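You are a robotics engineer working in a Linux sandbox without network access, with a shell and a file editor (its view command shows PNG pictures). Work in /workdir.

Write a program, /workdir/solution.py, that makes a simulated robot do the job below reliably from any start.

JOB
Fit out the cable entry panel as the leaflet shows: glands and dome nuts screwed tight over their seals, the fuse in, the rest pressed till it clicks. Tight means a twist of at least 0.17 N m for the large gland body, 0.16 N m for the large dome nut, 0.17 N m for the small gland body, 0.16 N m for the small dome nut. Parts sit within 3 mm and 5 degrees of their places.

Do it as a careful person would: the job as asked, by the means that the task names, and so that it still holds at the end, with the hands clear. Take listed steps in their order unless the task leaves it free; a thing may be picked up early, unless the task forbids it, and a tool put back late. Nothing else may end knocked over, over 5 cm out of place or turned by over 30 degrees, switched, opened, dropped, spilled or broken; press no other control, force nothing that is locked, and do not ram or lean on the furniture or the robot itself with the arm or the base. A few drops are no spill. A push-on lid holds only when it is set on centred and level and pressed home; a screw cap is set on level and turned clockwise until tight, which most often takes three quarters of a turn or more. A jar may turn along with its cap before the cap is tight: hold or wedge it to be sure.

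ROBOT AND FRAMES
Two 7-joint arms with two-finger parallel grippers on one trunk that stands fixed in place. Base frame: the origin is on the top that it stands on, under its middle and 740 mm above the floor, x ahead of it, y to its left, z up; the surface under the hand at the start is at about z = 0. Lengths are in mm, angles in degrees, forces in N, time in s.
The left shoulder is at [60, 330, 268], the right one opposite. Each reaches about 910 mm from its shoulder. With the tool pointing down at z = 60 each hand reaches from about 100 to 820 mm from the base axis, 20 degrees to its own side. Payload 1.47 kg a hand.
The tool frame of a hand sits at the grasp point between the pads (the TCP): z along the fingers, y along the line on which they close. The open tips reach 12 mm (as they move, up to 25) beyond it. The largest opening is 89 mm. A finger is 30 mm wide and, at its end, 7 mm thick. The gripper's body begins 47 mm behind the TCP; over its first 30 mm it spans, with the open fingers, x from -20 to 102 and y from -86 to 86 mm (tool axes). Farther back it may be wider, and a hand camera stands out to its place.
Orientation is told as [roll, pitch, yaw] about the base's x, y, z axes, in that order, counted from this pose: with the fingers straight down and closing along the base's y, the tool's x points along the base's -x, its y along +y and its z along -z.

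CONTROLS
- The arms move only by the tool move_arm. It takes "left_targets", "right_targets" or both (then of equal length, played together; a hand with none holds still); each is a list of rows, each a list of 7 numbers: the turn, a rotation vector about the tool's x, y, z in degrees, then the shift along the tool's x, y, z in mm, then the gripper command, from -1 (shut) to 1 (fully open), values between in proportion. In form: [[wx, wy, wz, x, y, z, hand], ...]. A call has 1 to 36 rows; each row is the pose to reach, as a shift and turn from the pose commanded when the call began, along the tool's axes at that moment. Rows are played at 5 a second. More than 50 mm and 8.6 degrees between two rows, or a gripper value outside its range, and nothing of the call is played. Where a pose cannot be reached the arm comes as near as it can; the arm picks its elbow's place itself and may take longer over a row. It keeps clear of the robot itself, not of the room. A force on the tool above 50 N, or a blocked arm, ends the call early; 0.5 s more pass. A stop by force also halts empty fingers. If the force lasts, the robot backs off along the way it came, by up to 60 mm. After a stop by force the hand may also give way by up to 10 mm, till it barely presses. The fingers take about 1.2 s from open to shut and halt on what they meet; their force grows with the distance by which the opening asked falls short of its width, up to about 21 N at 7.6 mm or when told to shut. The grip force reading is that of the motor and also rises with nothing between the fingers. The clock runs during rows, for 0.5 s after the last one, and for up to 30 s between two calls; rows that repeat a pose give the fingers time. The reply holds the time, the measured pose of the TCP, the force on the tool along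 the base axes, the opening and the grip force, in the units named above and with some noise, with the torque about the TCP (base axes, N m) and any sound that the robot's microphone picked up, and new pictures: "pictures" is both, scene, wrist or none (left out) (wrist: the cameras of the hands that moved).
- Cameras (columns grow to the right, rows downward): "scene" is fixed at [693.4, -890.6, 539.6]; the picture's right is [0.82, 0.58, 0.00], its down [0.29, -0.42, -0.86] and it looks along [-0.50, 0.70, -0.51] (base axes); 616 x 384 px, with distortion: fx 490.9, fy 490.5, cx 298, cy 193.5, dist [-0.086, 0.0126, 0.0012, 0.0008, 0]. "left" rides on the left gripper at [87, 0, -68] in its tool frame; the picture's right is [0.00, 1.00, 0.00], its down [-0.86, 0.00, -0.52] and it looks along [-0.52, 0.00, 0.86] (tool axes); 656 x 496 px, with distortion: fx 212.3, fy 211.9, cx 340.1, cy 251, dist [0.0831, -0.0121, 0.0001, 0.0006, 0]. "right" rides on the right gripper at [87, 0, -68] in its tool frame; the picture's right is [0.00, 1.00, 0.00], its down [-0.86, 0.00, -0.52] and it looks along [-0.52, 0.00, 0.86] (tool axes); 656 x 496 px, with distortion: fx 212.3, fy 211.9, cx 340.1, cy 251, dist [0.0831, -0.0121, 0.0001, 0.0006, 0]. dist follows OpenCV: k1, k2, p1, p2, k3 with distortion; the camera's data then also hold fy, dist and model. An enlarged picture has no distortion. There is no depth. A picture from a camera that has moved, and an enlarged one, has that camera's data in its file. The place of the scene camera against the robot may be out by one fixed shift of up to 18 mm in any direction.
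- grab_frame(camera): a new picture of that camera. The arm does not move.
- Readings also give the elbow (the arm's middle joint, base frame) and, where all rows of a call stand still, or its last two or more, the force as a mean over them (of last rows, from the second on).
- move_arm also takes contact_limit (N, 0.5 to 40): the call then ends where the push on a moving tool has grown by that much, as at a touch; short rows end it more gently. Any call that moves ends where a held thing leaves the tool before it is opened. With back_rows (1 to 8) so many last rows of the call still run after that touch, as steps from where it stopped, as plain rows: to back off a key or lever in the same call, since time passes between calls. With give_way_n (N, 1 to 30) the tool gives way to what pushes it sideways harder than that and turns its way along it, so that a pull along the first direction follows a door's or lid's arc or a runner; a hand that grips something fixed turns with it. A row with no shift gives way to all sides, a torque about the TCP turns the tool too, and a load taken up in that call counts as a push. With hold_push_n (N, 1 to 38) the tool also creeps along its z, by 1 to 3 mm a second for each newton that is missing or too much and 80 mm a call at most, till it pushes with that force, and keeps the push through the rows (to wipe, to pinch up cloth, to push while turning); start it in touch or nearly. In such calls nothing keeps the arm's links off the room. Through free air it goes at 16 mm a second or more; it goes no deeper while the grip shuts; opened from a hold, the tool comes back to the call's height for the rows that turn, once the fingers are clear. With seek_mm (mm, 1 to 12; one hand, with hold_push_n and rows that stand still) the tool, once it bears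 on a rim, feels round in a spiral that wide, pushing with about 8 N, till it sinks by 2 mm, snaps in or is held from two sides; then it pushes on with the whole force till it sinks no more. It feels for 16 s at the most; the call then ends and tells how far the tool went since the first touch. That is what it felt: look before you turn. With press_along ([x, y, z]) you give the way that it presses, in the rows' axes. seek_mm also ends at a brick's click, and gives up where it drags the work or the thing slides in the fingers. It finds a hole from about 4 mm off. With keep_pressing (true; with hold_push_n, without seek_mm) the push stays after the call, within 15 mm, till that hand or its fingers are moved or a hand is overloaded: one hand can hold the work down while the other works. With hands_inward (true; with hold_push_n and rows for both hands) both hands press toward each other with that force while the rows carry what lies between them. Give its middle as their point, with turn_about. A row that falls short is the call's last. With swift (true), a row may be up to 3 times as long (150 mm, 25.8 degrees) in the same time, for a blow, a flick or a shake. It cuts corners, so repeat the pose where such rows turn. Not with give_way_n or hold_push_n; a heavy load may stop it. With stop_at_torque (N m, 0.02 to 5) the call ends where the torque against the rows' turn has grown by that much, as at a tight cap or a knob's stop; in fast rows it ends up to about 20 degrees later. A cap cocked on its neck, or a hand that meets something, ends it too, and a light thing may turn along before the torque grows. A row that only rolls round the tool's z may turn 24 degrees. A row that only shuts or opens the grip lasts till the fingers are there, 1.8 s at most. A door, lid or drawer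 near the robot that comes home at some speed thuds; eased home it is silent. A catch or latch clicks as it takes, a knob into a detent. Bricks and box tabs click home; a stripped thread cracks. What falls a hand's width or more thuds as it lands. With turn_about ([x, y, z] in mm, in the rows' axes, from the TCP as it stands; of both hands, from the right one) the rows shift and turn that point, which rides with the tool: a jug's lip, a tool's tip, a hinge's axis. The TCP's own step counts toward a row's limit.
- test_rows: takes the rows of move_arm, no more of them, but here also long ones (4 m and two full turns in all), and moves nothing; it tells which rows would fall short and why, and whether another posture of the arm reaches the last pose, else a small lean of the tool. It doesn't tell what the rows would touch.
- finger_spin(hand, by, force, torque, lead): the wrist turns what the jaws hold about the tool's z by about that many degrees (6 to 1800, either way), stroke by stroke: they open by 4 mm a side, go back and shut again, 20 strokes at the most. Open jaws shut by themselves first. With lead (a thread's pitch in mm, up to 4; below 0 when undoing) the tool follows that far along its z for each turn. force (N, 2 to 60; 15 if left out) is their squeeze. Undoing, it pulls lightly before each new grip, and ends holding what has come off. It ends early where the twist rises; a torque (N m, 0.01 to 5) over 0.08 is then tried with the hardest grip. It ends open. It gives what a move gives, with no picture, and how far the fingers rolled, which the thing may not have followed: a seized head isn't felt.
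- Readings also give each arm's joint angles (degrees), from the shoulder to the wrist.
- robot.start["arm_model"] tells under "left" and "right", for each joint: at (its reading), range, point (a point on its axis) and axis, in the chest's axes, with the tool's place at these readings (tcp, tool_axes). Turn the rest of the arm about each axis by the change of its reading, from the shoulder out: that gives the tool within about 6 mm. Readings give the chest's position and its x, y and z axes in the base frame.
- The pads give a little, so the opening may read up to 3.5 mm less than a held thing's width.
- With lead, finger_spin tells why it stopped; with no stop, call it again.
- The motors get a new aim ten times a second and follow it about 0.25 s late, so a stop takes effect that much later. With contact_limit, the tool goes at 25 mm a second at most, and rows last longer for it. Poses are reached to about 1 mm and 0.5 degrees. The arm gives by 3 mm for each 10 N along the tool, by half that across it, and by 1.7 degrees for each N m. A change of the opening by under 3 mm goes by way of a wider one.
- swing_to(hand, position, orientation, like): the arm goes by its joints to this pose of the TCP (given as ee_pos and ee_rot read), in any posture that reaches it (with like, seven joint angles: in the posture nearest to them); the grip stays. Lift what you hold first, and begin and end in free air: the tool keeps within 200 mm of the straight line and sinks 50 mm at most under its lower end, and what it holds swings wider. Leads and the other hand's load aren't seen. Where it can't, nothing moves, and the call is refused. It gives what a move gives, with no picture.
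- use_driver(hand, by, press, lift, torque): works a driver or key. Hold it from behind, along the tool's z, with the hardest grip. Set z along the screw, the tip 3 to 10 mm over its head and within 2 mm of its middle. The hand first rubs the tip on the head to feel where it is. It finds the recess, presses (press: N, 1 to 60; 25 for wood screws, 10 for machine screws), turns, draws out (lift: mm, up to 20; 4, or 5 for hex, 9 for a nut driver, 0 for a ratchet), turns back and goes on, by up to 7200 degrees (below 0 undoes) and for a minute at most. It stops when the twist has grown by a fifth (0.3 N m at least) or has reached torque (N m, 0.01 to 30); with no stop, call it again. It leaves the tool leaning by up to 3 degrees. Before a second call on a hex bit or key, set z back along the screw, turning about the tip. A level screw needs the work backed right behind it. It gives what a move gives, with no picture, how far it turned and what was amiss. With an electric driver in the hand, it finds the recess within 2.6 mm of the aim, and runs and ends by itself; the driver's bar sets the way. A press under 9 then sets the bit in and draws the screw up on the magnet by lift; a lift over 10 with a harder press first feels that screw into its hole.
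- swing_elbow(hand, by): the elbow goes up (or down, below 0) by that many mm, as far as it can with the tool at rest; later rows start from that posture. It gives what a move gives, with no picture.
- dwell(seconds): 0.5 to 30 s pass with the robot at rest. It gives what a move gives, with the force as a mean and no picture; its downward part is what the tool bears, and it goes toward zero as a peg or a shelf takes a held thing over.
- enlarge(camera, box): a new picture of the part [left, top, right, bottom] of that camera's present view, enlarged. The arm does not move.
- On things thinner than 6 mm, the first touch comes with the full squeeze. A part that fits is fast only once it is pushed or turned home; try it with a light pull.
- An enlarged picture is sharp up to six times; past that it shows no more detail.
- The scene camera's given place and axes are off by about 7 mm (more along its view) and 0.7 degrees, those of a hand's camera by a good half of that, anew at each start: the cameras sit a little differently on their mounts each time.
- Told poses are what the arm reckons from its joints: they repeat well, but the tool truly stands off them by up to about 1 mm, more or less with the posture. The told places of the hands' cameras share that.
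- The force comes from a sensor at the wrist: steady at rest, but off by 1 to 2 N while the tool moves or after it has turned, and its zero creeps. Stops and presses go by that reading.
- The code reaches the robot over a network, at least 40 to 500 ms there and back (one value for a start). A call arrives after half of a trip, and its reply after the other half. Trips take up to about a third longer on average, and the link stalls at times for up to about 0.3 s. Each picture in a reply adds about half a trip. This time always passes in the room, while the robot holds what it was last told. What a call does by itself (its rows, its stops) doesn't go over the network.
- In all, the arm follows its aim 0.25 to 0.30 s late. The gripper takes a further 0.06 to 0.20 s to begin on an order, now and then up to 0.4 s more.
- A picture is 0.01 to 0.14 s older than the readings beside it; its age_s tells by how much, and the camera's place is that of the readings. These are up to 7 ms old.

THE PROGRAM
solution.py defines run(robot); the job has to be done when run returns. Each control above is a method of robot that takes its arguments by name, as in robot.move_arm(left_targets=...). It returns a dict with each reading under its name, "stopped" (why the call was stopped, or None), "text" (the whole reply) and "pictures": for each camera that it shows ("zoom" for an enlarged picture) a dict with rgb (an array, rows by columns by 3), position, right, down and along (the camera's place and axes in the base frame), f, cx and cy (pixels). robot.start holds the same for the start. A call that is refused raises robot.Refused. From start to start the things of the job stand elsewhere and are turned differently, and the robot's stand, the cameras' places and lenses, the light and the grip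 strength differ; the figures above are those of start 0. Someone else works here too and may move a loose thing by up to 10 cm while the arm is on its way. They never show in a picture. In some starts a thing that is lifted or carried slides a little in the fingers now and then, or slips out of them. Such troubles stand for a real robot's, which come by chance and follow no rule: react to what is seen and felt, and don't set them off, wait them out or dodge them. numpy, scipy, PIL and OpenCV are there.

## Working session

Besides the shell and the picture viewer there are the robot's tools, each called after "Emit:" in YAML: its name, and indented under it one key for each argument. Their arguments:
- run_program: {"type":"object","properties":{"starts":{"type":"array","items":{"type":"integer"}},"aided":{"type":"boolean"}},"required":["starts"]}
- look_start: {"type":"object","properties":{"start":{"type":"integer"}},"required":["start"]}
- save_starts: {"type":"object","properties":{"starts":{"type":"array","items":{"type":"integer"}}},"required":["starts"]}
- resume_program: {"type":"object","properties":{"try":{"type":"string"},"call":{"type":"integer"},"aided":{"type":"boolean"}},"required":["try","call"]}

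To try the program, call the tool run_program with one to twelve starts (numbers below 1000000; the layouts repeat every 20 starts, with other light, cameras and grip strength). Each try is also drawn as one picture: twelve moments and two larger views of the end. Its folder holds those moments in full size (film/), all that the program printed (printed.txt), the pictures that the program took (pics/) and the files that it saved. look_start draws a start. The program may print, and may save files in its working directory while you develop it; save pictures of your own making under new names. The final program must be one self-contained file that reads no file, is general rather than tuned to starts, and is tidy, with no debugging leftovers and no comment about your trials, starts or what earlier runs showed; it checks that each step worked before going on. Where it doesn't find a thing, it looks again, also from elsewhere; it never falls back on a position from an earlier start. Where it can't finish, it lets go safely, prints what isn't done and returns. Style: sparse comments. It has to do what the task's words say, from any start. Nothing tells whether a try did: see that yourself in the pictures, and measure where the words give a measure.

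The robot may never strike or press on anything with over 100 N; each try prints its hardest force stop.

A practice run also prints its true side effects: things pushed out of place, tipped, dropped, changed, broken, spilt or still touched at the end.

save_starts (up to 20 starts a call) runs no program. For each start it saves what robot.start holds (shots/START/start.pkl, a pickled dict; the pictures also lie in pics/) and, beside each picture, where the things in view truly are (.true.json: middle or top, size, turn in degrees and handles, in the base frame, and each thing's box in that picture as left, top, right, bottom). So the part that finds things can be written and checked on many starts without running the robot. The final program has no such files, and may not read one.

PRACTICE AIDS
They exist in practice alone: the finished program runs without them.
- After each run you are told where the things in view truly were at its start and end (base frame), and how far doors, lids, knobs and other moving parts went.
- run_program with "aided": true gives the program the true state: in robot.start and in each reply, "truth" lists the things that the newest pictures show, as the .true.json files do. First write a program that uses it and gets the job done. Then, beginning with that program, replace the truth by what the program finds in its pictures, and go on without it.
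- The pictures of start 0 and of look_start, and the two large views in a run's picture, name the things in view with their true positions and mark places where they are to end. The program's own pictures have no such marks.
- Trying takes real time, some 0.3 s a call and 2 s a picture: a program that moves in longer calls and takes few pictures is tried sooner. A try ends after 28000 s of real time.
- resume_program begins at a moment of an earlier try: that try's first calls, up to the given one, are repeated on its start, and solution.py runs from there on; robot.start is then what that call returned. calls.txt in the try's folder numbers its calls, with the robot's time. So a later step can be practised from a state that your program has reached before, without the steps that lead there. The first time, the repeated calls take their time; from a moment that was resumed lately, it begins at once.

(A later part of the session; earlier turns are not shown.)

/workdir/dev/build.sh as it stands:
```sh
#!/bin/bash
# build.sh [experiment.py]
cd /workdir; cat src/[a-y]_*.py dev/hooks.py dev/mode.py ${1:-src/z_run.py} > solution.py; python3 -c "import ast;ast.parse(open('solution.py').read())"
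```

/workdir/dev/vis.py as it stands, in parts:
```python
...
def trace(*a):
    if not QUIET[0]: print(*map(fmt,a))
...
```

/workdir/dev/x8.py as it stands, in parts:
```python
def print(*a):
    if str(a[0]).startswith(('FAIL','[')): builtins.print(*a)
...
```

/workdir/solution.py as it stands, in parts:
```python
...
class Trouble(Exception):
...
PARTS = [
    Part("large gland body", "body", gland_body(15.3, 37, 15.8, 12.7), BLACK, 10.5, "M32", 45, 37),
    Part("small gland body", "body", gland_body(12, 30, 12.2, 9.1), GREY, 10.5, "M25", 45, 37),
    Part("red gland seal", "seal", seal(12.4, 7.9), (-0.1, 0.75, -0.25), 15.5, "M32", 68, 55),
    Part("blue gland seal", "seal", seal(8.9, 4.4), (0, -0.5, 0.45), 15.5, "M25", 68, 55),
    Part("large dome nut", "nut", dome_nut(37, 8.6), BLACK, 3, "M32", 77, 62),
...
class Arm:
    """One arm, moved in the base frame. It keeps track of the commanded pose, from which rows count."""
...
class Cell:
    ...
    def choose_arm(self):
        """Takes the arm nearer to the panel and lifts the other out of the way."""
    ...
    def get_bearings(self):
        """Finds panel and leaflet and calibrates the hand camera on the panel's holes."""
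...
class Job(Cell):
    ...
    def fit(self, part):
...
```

```bash
cd /workdir; sed -n 560,700p src/i_job.py; cat src/z_run.py; cat dev/ed.py
```

```text
            arm.roll(60 * np.sign(arm.wound()), rest=1)
        raise Setback("it is not in its place")

    def wind(self, part, guess):
        """With open fingers, turns the hand back and sets it square on the flats. Returns the part's pose."""
        arm = self.arm
        grip = (part.tips + tip_reach(self.width)) * UP
        centred = hanging(guess.p + grip, arm.aim.yaw)
        if arm.pose.apart(centred) > 1.6:
            arm.go(centred)
        arm.roll(-60 * ((155 - arm.wound()) // 60), rest=1)
        pose = self.inspect(part, guess, np.arange(-1.5, 9, 0.4) + part.seat - guess.p[2], range(-30, 30, 4))
        yaw = arm.aim.yaw + wrap(pose.yaw - arm.aim.yaw, 60) - 0.5
        yaw -= 60 * (arm.wound() + yaw - arm.aim.yaw > MAX_TWIST)
        pose = level(np.r_[guess.p[:2], pose.p[2]], yaw)
        arm.go(hanging(pose.p + grip, yaw))
        return pose

    def tighten(self, part):
        """Turns on in small steps with the hardest grip until the twist at rest shows that it is tight."""
        arm = self.arm
        arm.play([arm.aim] * 2)
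        rest = arm.moment[2]
        arm.jaws(0)
        for _ in range(12):
            arm.roll(1.0 if part.kind == "body" else 3.0, PITCH, rest=2)
            if arm.moment[2] - rest >= TIGHT:
                return True
        return False

    def screw(self, part, pose):
        arm = self.arm
        resisted = False
        for _ in range(14):
            pose = self.wind(part, pose)
            proud, twist = pose.p[2] - part.seat, arm.wound()
            tight = resisted and self.tighten(part)
            if not tight:
                arm.jaws(self.width - 3)
                stroke, rate = min(twist + 150, 300), 23 if proud > 2 else 9
                resisted = not arm.roll(stroke, PITCH, rate, rest=1, stop_at_torque=0.25)
                resisted |= arm.opening > self.width + 1.5
            arm.jaws(self.width + 11)
            pose = level(pose.p - PITCH * (twist - arm.wound()) / 360 * UP, arm.pose.yaw)
            if tight:
                if proud > 1.8:
                    raise Trouble(f"the {part.name} binds before it is down")
                return level(np.r_[pose.p[:2], part.seat], pose.yaw)
        raise Trouble(f"the {part.name} does not get tight")

    def press(self, part, pose, forces):
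        """Presses the part down with the finger tips, harder each time, until a click is heard."""
        arm, snaps = self.arm, self.arm.snaps
        # A holder that may have the fuse or the cap on it is pressed on its rim.
        opening = CAP.across(0) + 0.6 if part.shape is HOLDER and part is not self.part else 0.0
        arm.go(hanging(pose([0, 0, part.shape.height + tip_reach(opening) + 4]), arm.aim.yaw), 15)
        arm.jaws(opening)
        arm.lower(pose.p[2] - part.seat + 7.5, 4)
        # The arm gives outward as it pushes, so the push leans toward the shoulder.
        way = unit(0.28 * unit((arm.shoulder - pose.p) * [1, 1, 0]) - UP)
        in_hand = (way @ arm.aim.R).tolist()
        for force in forces:
            if arm.snaps > snaps or not arm.play([arm.aim] * 5, hold_push_n=force, press_along=in_hand):
                break
        trace(" pressed", part.name, force, arm.snaps, arm.pops)
        arm.glide(arm.line(arm.aim.shifted(-10 * way), 5))
        arm.jaws(self.width + 10)

    def seat_it(self, part, seat):
        """Presses a part until it is seen and heard to be home."""
        arm, latches = self.arm, part.kind in LATCHING
        above = hanging(seat([0, 0, part.shape.height + 14 + tip_reach(0)]), arm.aim.yaw)
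        for forces in ((7, 9, 11), (9, 11, 13), (10, 13, 16), (12, 16, 21), None):
            arm.go(above, 15)
            pose = self.inspect(part, seat, np.arange(-1.2, 10, 0.4))
            proud = pose.p[2] - part.seat
            if proud < 3 and arm.clicks > self.clicks if latches else proud < 1.6:
                break
            if forces is None:
                if proud > 2.5:
                    raise Trouble(f"the {part.name} does not go home")
                self.doubts += [f"the {part.name} was not heard to click home"] if latches else []
                break
            self.press(part, pose, forces)
            if part.kind == "cap" and arm.pops and arm.clicks <= self.clicks:
                # The holder under the cap has come loose, and only takes again when it is pressed itself.
                self.press(*next(item for item in self.fitted if item[0].hole == part.hole), forces)
        return seat

    def mend(self):
        """If a catch has been heard to come loose, presses the parts that click again until it takes."""
        arm = self.arm
        self.catches += self.part.kind in LATCHING and arm.clicks > self.clicks
        for part, seat in self.fitted:
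            if arm.clicks < self.catches and part.kind in LATCHING and self.visit(part):
                self.press(part, seat.shifted(3 * UP), (7, 9, 11))
                arm.lift(30)
        if arm.clicks < self.catches:
            self.doubts.append("a catch came loose and was not heard to take again")
        self.clicks = self.catches = arm.clicks

    def fit(self, part):
        self.part, self.tried, lost = part, [], False
        for _ in range(14):
            try:
                trace("=====", part.name)
                if self.held is not None:
                    self.set_down(part)
                if self.arm.is_contorted():
                    self.straighten()
                found, lost = any(self.fetch(part, *sighted) for sighted in self.find(part, lost)), False
                if found and self.lean is not None:
                    continue
                self.clicks = min(self.clicks, self.arm.clicks)
                pose = self.place(part) if found else self.look_in_place(part)
                pose = self.screw(part, pose) if part.shape.period == 60 else self.seat_it(part, pose)
                self.fitted.append((part, pose))
                self.arm.lift(max(0.0, part.seat + part.shape.height + 40 - self.arm.aim.p[2]))
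                keep("fitted", self, part)
                self.mend()
                return
            except Setback as setback:
                trace("SETBACK", part.name, setback)
                print(f"{part.name}: {setback}; trying again")
                lost = self.held is None
        raise Trouble(f"the {part.name} could not be fitted")

    def withdraw(self):
        """Lets go of whatever is still in the fingers and lifts the hand clear."""
        arm = self.arm
        try:
            if self.held is not None:
                self.set_down(self.part)
            elif arm.asked < arm.opening - 1:
                arm.jaws(arm.opening + 10)
        finally:
            arm.lift(max(0.0, 220 - arm.aim.p[2]))


def run(robot):
    robot = Spy(robot)  # dev
    job = Job(robot)
    try:
        job.choose_arm()
        job.get_bearings()
        keep("setup", job)
        for part in chosen(robot):
            job.fit(part)
    except Exception as trouble:
        trace("TROUBLE", __import__("traceback").format_exc())
        print(f"Stopped: {trouble}")
    try:
        if job.arm is not None:
            job.withdraw()
    except Exception as trouble:
        trace("TROUBLE", __import__("traceback").format_exc())
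        print(f"While withdrawing: {trouble}")
    done = [part.name for part, _ in job.fitted]
    missing = [f"the {part.name} is not fitted" for part in PARTS if part.name not in done] + job.doubts
    print("Not done: " + "; ".join(missing) if missing else "The panel is fitted out.")
    keep("end", job)
def sub(f,a,b):
    f='/workdir/src/'+f if '/' not in f else f
    s=open(f).read(); assert s.count(a)==1,(f,s.count(a),a); open(f,'w').write(s.replace(a,b))
def between(f,a,b,new):
    f='/workdir/src/'+f if '/' not in f else f
    s=open(f).read(); assert s.count(a)==1,(f,s.count(a),a); i=s.index(a); j=s.index(b,i+1) if b else len(s); open(f,'w').write(s[:i]+new+s[j:])
```

```bash
cd /workdir; grep -l -E "could not get down|no grip is within" runs/03[0-7]_*/printed.txt | while read f; do echo "$f: $(grep -E 'could not get down|no grip is within' $f | sort | uniq -c | tr '\n' ';')"; done; echo; for d in runs/0{30,32,36,37}_*; do s=${d##*start}; echo -n "$s(L$((s%20))):$(tail -1 $d/calls.txt | awk '{print $2}') "; done; echo; sed -n 330,560p src/i_job.py
```

```text
runs/030_start302/printed.txt:       1 small gland body: the fingers could not get down beside it; trying again;
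runs/030_start306/printed.txt:       1 blue gland seal: the fingers could not get down beside it; trying again;
runs/037_start366/printed.txt:       1 blue gland seal: the fingers could not get down beside it; trying again;      3 large gland body: the fingers could not get down beside it; trying again;
runs/037_start369/printed.txt:       2 small gland body: no grip is within reach;

300(L0):720.2 301(L1):715.5 302(L2):962.8 303(L3):724.9 304(L4):689.0 305(L5):676.5 306(L6):686.5 307(L7):650.3 308(L8):772.2 309(L9):738.3 310(L10):642.8 311(L11):680.7 312(L12):714.9 313(L13):708.9 314(L14):892.1 315(L15):628.0 316(L16):651.8 317(L17):759.8 318(L18):704.8 319(L19):748.9 320(L0):689.9 321(L1):754.7 322(L2):1152.7 323(L3):793.0 352(L12):625.7 353(L13):889.8 354(L14):644.3 355(L15):696.3 356(L16):864.6 357(L17):729.5 358(L18):850.5 359(L19):711.0 360(L0):794.7 361(L1):649.6 362(L2):785.6 363(L3):649.9 364(L4):838.1 365(L5):651.5 366(L6):878.5 367(L7):650.2 368(L8):689.9 369(L9):1499.4 370(L10):664.4 371(L11):846.0 372(L12):699.0 373(L13):767.6 374(L14):604.1 375(L15):614.7 
    def fetch(self, part, thing, seen):
        """Takes the part in the fingers. False if it is out of reach."""
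        arm, shape = self.arm, part.shape
        for grip in chain(self.fitting_grips(part, seen, thing) if seen.rest is STANDING else (),
                          self.other_grips(part, seen, thing)):
            top = max(seen.pose(shape.corners)[:, 2].max(), thing.foot[2] + 28)
            rise = top + 12 - grip.hand(hand_points(grip.width))[:, 2].min()
            if abs(arm.asked - grip.opening) > 1:
                arm.jaws(grip.opening)
            if self.travel(grip.hand.shifted(rise * UP), onward=grip.hand):
                break
        else:
            print(f"{part.name}: no grip is within reach")
            return False
        trace(" grip", grip, arm.twist(grip.hand), arm.joints)
        self.tried.append(grip.hand)
        thing.stray = not thing.racked
        low = self.look(shape.box(seen.pose, 5))
        turning, floor = 1 if shape.period or is_lying(seen.rest) else 0, level(thing.foot)
        pose, _ = refine(shape, seen.views + [low], seen.pose, [1.5, 1.5, 0.7, 0, 0, 2 * turning], frame=floor)
        pose, support = refine(shape, [low], pose, [0.6, 0.6, 0.3, 0, 0, turning], frame=floor)
        trace(" low", support, pose.p - seen.pose.p, truth(part, pose))
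        keep("case", "low", part.name, tuple(pose))
        if support < 0.25:
            raise Setback("it is no longer where it was seen")
        hand = grip.hand.shifted((pose(shape.middle) - thing.foot) * [1, 1, 0])
        if not (arm.go(hand.shifted((rise - 8) * UP)) and arm.lower(rise - 8, 6, 3)):
            arm.lift(rise)
            raise Setback("the fingers could not get down beside it")
        arm.jaws(0)
        arm.play([arm.aim])
        if not max(1.5, grip.width - 4 if grip.lean is None else 0) < arm.opening < grip.opening - 3:
            arm.jaws(grip.opening)
            arm.lift(rise)
            raise Setback("the fingers did not close on it")
        if arm.opening > grip.width + 1.5:
            # It has not turned square between the pads, so it is moved to where it can be gripped better.
            grip = grip._replace(square=arm.pose.yaw, width=arm.opening, lean=grip.lean or 0.0)
        held = arm.pose.inverse() @ Pose(pose.p, turn("z", arm.pose.yaw - grip.square) @ seen.pose.R)
        sideways = held(shape.corners)[:, 1]
        self.held = held.shifted([0, -(sideways.min() + sideways.max()) / 2, 0])
        self.width, self.lean = grip.width, grip.lean
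        self.things.remove(thing)
        self.draw_out(shape)
        return True

    def draw_out(self, shape):
        """Draws a held part that reaches under the panel clear of its edge."""
        x, y, z = (self.panel.inverse() @ self.arm.pose @ self.held)(shape.corners).T
        depth = 62 - np.abs(y).min(where=(np.abs(x) < 137) & (z < -25), initial=62)
        if depth > 0:
            self.arm.go(self.arm.aim.shifted((depth + 5) * np.sign(y.mean()) * self.panel.R[:, 1] + 2 * UP), 8)

    def check_grip(self):
        arm = self.arm
        if 1.5 <= arm.opening < self.width - 3:
            arm.play([arm.aim] * 5)
        if arm.opening < 1.5:
            self.held = None
            raise Setback("it slipped out of the fingers")

    def bring(self, goal, onward):
        """Takes the held part along, if the hand can go on from the goal to the onward pose."""
        way = self.way_to(goal, self.held(self.part.shape.corners), onward)
        arrived = way is not None and self.arm.glide(way)
        self.check_grip()
        return arrived

    def lean_over(self, hand):
        """Above a pose that leans far over, turns the hand and then leans it. True if the wrist is on top."""
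        top = np.r_[hand.p[:2], 150]
        if clearances(self.boxes(), [hand], WRIST).min() < 10 or not self.bring(hanging(top, hand.yaw), hand):
            return False
        if self.bring(Pose(top, hand.R), hand) and abs(self.arm.joints[6]) > 70:
            return True
        trace(" wrist under", self.arm.joints)
        self.straighten()
        return False

    def set_down(self, part):
        """Puts the held part on a free patch of table that is easy to reach."""
        arm, shape = self.arm, part.shape
        lean = lean_for(self.held) if self.lean is None else self.lean
        tipped, steep = hanging([0, 0, 0], 0) @ leaning(lean), lean < -30
        z = -min((tipped @ self.held)(shape.corners)[:, 2].min(), tipped(hand_points(self.width))[:, 2].min() - 1.5)
        steps = np.arange(-400, 401, 20)
        spots = at_height(self.panel.p[:2] + grid(steps, steps), 0)
        room = np.min([distance(box, spots + 5 * UP) for box in self.boxes()], axis=0)
        reach, away = (np.linalg.norm(spots - point, axis=1) for point in (arm.shoulder, self.panel.p))
        cost = np.clip([90 - room, abs(reach - 400) - 80, 110 - spots[:, 0], away - 380], 0, None).sum(0)
        twists = (-120, -105, -90, 90, 105, 120) if steep else range(-120, 121, 30)
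        for spot in spots[np.argsort(cost + np.linalg.norm(spots - arm.aim.p, axis=1) / 30)[:180:3]]:
            hands = [arm.posed(spot + z * UP, twist) @ leaning(lean) for twist in twists]
            hands = [hand.shifted((spot - (hand @ self.held)(shape.middle)) * [1, 1, 0]) for hand in hands]
            for hand in self.handiest(hands, self.width + 10, least=1)[:6:2]:
                if (not steep or self.lean_over(hand)) and self.bring(hand.shifted(12 * UP), hand.shifted(-3 * UP)):
                    arm.lower(16, 4.5)
                    trace(" set down", hand, lean, arm.pose.p - hand.p, arm.joints)
                    arm.jaws(self.width + 10)
                    self.held = None
                    arm.lift(shape.height + 25)
                    self.things.append(Thing(spot, shape.radius, part.tone, -5.0, True))
                    return
        raise Trouble(f"the {part.name} could not be put down")

    # ------------------------------------------------------------ bringing it to its place

    def hole(self, part):
        return self.panel @ level([*HOLES[part.hole][0], 0])

    def carry(self, part, poses):
        """Takes the held part to the first of these poses that it can, about 10 mm over its opening."""
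        for pose in poses * 2:
            hand = pose @ self.held.inverse()
            if self.bring(hand.shifted((part.entry + 10 - part.seat) * UP), hand):
                return pose
        raise Setback("it could not be brought to its place")

    def seats(self, part):
        """The ways in which the part can sit in its place, handiest first."""
        arm, hole = self.arm, self.hole(part)
        point = np.r_[hole.p[:2], part.seat]
        if part.shape.period == 360:
            return [level(point, hole.yaw)]
        offset = Pose(np.zeros(3), DOWN) @ self.held
        poses = [level(point, arm.posed(point, twist).yaw + offset.yaw) for twist in range(-150, 151, 15)]
        hands = [pose @ self.held.inverse() for pose in poses]
        hands = self.handiest(hands, self.width + 10, part.hole, 150 if part.shape.period else None)
        return [hand @ self.held for hand in hands]

    def line_up(self, part, seat):
        """Measures the part in the fingers and the opening under it in one view. Returns the seat as seen."""
        arm, shape = self.arm, part.shape
        stack = [(other, pose) for other, pose in self.fitted if other.hole == part.hole]
        base, base_pose = stack[0] if stack else (None, self.hole(part))
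        socket = base.shape if stack else Shape(prism(-0.02, 0, HOLES[part.hole][1]))
        points = np.vstack([shape.box(arm.pose @ self.held, 4), socket.box(base_pose, 2)])
        view = self.look(points, base)
        guess = view.hand @ self.held
        pose, support = measure_held(shape, view, guess)
        trace(" in hand", support, view.hand.R.T @ (pose.p - guess.p), spin_of(view.hand.R.T @ pose.R @ guess.R.T @ view.hand.R), truth(part, pose))
        keep("case", "held", part.name, (tuple(self.held), tuple(base_pose)))
        if support < 0.3:
            raise Setback("it does not sit in the fingers as it should")
        self.held = view.hand.inverse() @ pose
        view.screens += shape.placed(pose)
        spread = [0.5, 0.5, 0, 0, 0, 2 if socket.period else 0]
        found, support = refine(socket, [view], base_pose, spread, (1, 0.6, 0.4))
        trace(" socket", support, found.p - base_pose.p, found.p - self.hole(part).p)
        return level(np.r_[(found.p if support > 0.3 else seat.p)[:2], part.seat], seat.yaw)

    def foot_height(self):
        return (self.arm.pose @ self.held).p[2]

    def insert(self, part):
        """Lowers the held part into or onto its place, as far as it goes without turning. Returns its seat."""
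        arm = self.arm
        stop, slack, force, shifts = INSERTION[part.kind]
        seat = self.carry(part, self.seats(part))

        def is_in():
            return self.foot_height() < part.seat + stop + slack or arm.clicks > self.clicks

        for attempt in range(3):
            seat = self.line_up(part, seat)
            for shift in shifts:
                hand = seat @ self.held.inverse() @ level([shift, 0, 0])
                arm.go(hand.shifted((part.entry + 3 - part.seat) * UP))
                arm.lower(arm.aim.p[2] - hand.p[2] - stop + 1.5, force)
                trace(" inserted", self.foot_height() - part.seat - stop, arm.clicks)
                if len(shifts) == 1 and not is_in():
                    arm.play([arm.aim] * 2, hold_push_n=8, seek_mm=2 + attempt)
                    trace(" sought", self.foot_height() - part.seat - stop, arm.clicks, (arm.pose @ self.held).p - seat.p)
                self.check_grip()
                if is_in():
                    return seat
            arm.go(hand.shifted((part.entry + 10 - part.seat) * UP), 10)
            self.check_grip()
        raise Setback("it does not go into its place")

    def place(self, part):
        """Puts the held part in, starts its thread if it has one, and lets go. Returns where it should be now."""
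        arm, rest = self.arm, self.arm.force
        pose = self.insert(part)
        if part.shape.period == 60:
            start = arm.aim @ self.held
            turns = [level(-PITCH * angle / 360 * UP, -angle) for angle in range(8, 121, 8)]
            arm.play([start @ step @ self.held.inverse() for step in turns], stop_at_torque=0.5)
            pose = level(np.r_[pose.p[:2], np.clip(self.foot_height(), part.seat + 4.5, part.seat + 6.5)])
        elif arm.force[2] - rest[2] > 6:
            arm.play([arm.aim.shifted(max(1.2, 0.3 * (arm.force[2] - rest[2])) * UP)] * 2)
        arm.jaws(self.width + 11)
        self.held = None
        return pose

    def visit(self, part):
        """Brings the open fingers over the part's place. False if they cannot get there."""
        arm = self.arm
        self.width = part.shape.across(0)
        arm.jaws(self.width + 11)
        above = np.r_[self.hole(part).p[:2], part.seat + part.shape.height + 22 + tip_reach(0)]
        hands = self.handiest([arm.posed(above, twist) for twist in range(-150, 151, 30)], self.width + 11)
        return any(self.travel(hand) for hand in hands)

    def look_in_place(self, part):
        """The pose of a part that is nowhere else to be found, if it has fallen into its place."""
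        shape, hole = part.shape, self.hole(part)
        seat = level(np.r_[hole.p[:2], part.seat], hole.yaw)
        if self.visit(part):
            try:
                pose = self.inspect(part, seat, np.arange(-1.2, 10, 0.4), range(0, shape.period % 360 or 1, 4), 0.45)
                return pose if shape.period == 60 else seat
            except Setback:
                pass
        raise Trouble(f"the {part.name} was not found within reach")

    # ------------------------------------------------------------ making it fast

    def inspect(self, part, guess, rises, yaws=(0,), least=0.3):
        """The pose of a part in its place, where it may stand higher or be turned. Looks from up to three sides."""
        arm, shape = self.arm, part.shape
        for _ in range(3):
            view = self.look(np.vstack([shape.box(guess.shifted(rise * UP), 4) for rise in (min(rises), max(rises))]))
            poses = [guess @ level([0, 0, 0], yaw) for yaw in yaws]
            pose, _ = search(shape, [view], poses, np.outer(rises, UP), 0.5)
            pose, support = refine(shape, [view], pose, [0.3, 0.3, 1.5, 0, 0, 3 if shape.period else 0], (1, 0.6, 0.4))
            trace(" inspect", support, pose, "proud", pose.p[2] - part.seat, truth(part, pose))
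            keep("case", "placed", part.name, tuple(guess))
            if support > least and off_colour(part, pose, view) < 2.4:
                return pose
            arm.roll(60 * np.sign(arm.wound()), rest=1)
```

```bash
cd /workdir; cat > dev/x10.py <<'E'


_read = Arm.read
def read(self, reply):
    _read(self, reply)
    self.elbow = reply.get(f"{self.side}_elbow")
Arm.read = read
_play = Arm.play
def play(self, poses, **o):
    r = _play(self, poses, **o)
    trace("      J", self.joints, self.elbow)
    if DEV['t'] > 330: raise Trouble("enough")
    return r
Arm.play = play
class Spy2(Spy):
    def __getattr__(s, n):
        f = getattr(s.r, n)
        def g(**k):
            r = f(**k)
            if n == 'test_rows' and 'fall short' in r['text']:
                trace('   test:', len(list(k.values())[0]), r['text'][:420].replace('\n', ' | '))
            return r
        return g
def run(robot):
    robot = Spy2(robot)
    job = Job(robot)
    try:
        job.choose_arm()
        job.get_bearings()
        pickle.dump(robot.start['arm_model'], open('model.pkl', 'wb'))
        for part in PARTS[:2]:
            job.fit(part)
    except Exception as trouble:
        trace("TROUBLE", __import__("traceback").format_exc())
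        print(f"Stopped: {trouble}")
E
dev/build.sh dev/x10.py
```

```text
(no output)
```

Emit:
run_program:
  starts: [366,369]
  aided: false

```text
start 366: the program ran to its end; ended at 330 s after 194 calls; force stops 0; side effects: none; picture: runs/038_start366/film.png
truly, at the start (base frame, mm): red gland seal middle [175.0, 38.0, 11.0], turned -77.0 degrees; blue gland seal middle [54.0, -48.0, 11.0], turned -14.0 degrees; fuse middle [601.0, -195.0, 20.0], turned -74.0 degrees; large gland body middle [53.0, -131.0, 16.0], turned -31.0 degrees; large dome nut middle [249.0, -17.0, 11.0], turned 5.0 degrees; small gland body middle [121.0, -57.0, 16.0], turned -37.0 degrees; small dome nut middle [120.0, 106.0, 11.0], turned -2.0 degrees; mains inlet middle [446.0, -345.0, 14.0], turned -42.0 degrees; green indicator middle [612.0, -234.0, 22.0], turned -74.0 degrees; white grommet middle [530.0, -364.0, 9.0], turned -28.0 degrees; fuse holder middle [590.0, -157.0, 20.0], turned -74.0 degrees; fuse cap middle [455.0, -239.0, 7.0], turned -18.0 degrees; parts block middle [601.0, -195.0, 8.0], turned -74.0 degrees; leaflet middle [422.0, 75.0, 133.0], turned -32.0 degrees
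truly, at the end (base frame, mm): red gland seal middle [175.0, 38.0, 11.0], turned -77.0 degrees; blue gland seal middle [54.0, -48.0, 11.0], turned -14.0 degrees; fuse middle [601.0, -195.0, 20.0], turned -74.0 degrees; large gland body middle [234.0, -141.0, 53.0], turned 167.0 degrees; large dome nut middle [249.0, -17.0, 11.0], turned 5.0 degrees; small gland body middle [121.0, -57.0, 16.0], turned -37.0 degrees; small dome nut middle [120.0, 106.0, 11.0], turned -2.0 degrees; mains inlet middle [446.0, -345.0, 14.0], turned -42.0 degrees; green indicator middle [612.0, -234.0, 22.0], turned -74.0 degrees; white grommet middle [530.0, -364.0, 9.0], turned -28.0 degrees; fuse holder middle [590.0, -157.0, 20.0], turned -74.0 degrees; fuse cap middle [455.0, -239.0, 7.0], turned -18.0 degrees; leaflet middle [422.0, 75.0, 133.0], turned -32.0 degrees
large gland body: the fingers could not get down beside it; trying again
large gland body: the fingers could not get down beside it; trying again
large gland body: the fingers could not get down beside it; trying again
Stopped: enough

start 369: the program ran to its end; ended at 331 s after 259 calls; force stops 0; side effects: none; picture: runs/038_start369/film.png
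truly, at the start (base frame, mm): blue gland seal middle [291.0, 57.0, 11.0], turned -41.0 degrees; fuse middle [508.0, -186.0, 20.0], turned -39.0 degrees; large gland body middle [130.0, -87.0, 16.0], turned -20.0 degrees; large dome nut middle [125.0, 22.0, 11.0], turned -28.0 degrees; small gland body middle [28.0, -87.0, 16.0], turned -61.0 degrees; small dome nut middle [209.0, 108.0, 11.0], turned 6.0 degrees; mains inlet middle [474.0, -370.0, 14.0], turned -9.0 degrees; green indicator middle [539.0, -211.0, 22.0], turned -39.0 degrees; white grommet middle [559.0, -352.0, 9.0], turned -35.0 degrees; fuse holder middle [477.0, -161.0, 20.0], turned -39.0 degrees; fuse cap middle [520.0, -113.0, 7.0], turned -22.0 degrees; leaflet middle [560.0, 77.0, 133.0], turned -36.0 degrees; parts block middle [508.0, -186.0, 8.0], turned -39.0 degrees
truly, at the end (base frame, mm): blue gland seal middle [291.0, 57.0, 11.0], turned -41.0 degrees; fuse middle [508.0, -186.0, 20.0], turned -39.0 degrees; large gland body middle [269.0, -105.0, 53.0], turned -13.0 degrees; large dome nut middle [125.0, 22.0, 11.0], turned -28.0 degrees; small gland body middle [366.0, -449.0, 16.0], turned -172.0 degrees; small dome nut middle [209.0, 108.0, 11.0], turned 6.0 degrees; mains inlet middle [474.0, -370.0, 14.0], turned -9.0 degrees; green indicator middle [539.0, -211.0, 22.0], turned -39.0 degrees; white grommet middle [559.0, -352.0, 9.0], turned -35.0 degrees; fuse holder middle [477.0, -161.0, 20.0], turned -39.0 degrees; fuse cap middle [520.0, -113.0, 7.0], turned -22.0 degrees; parts block middle [508.0, -186.0, 8.0], turned -39.0 degrees
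Stopped: enough
```

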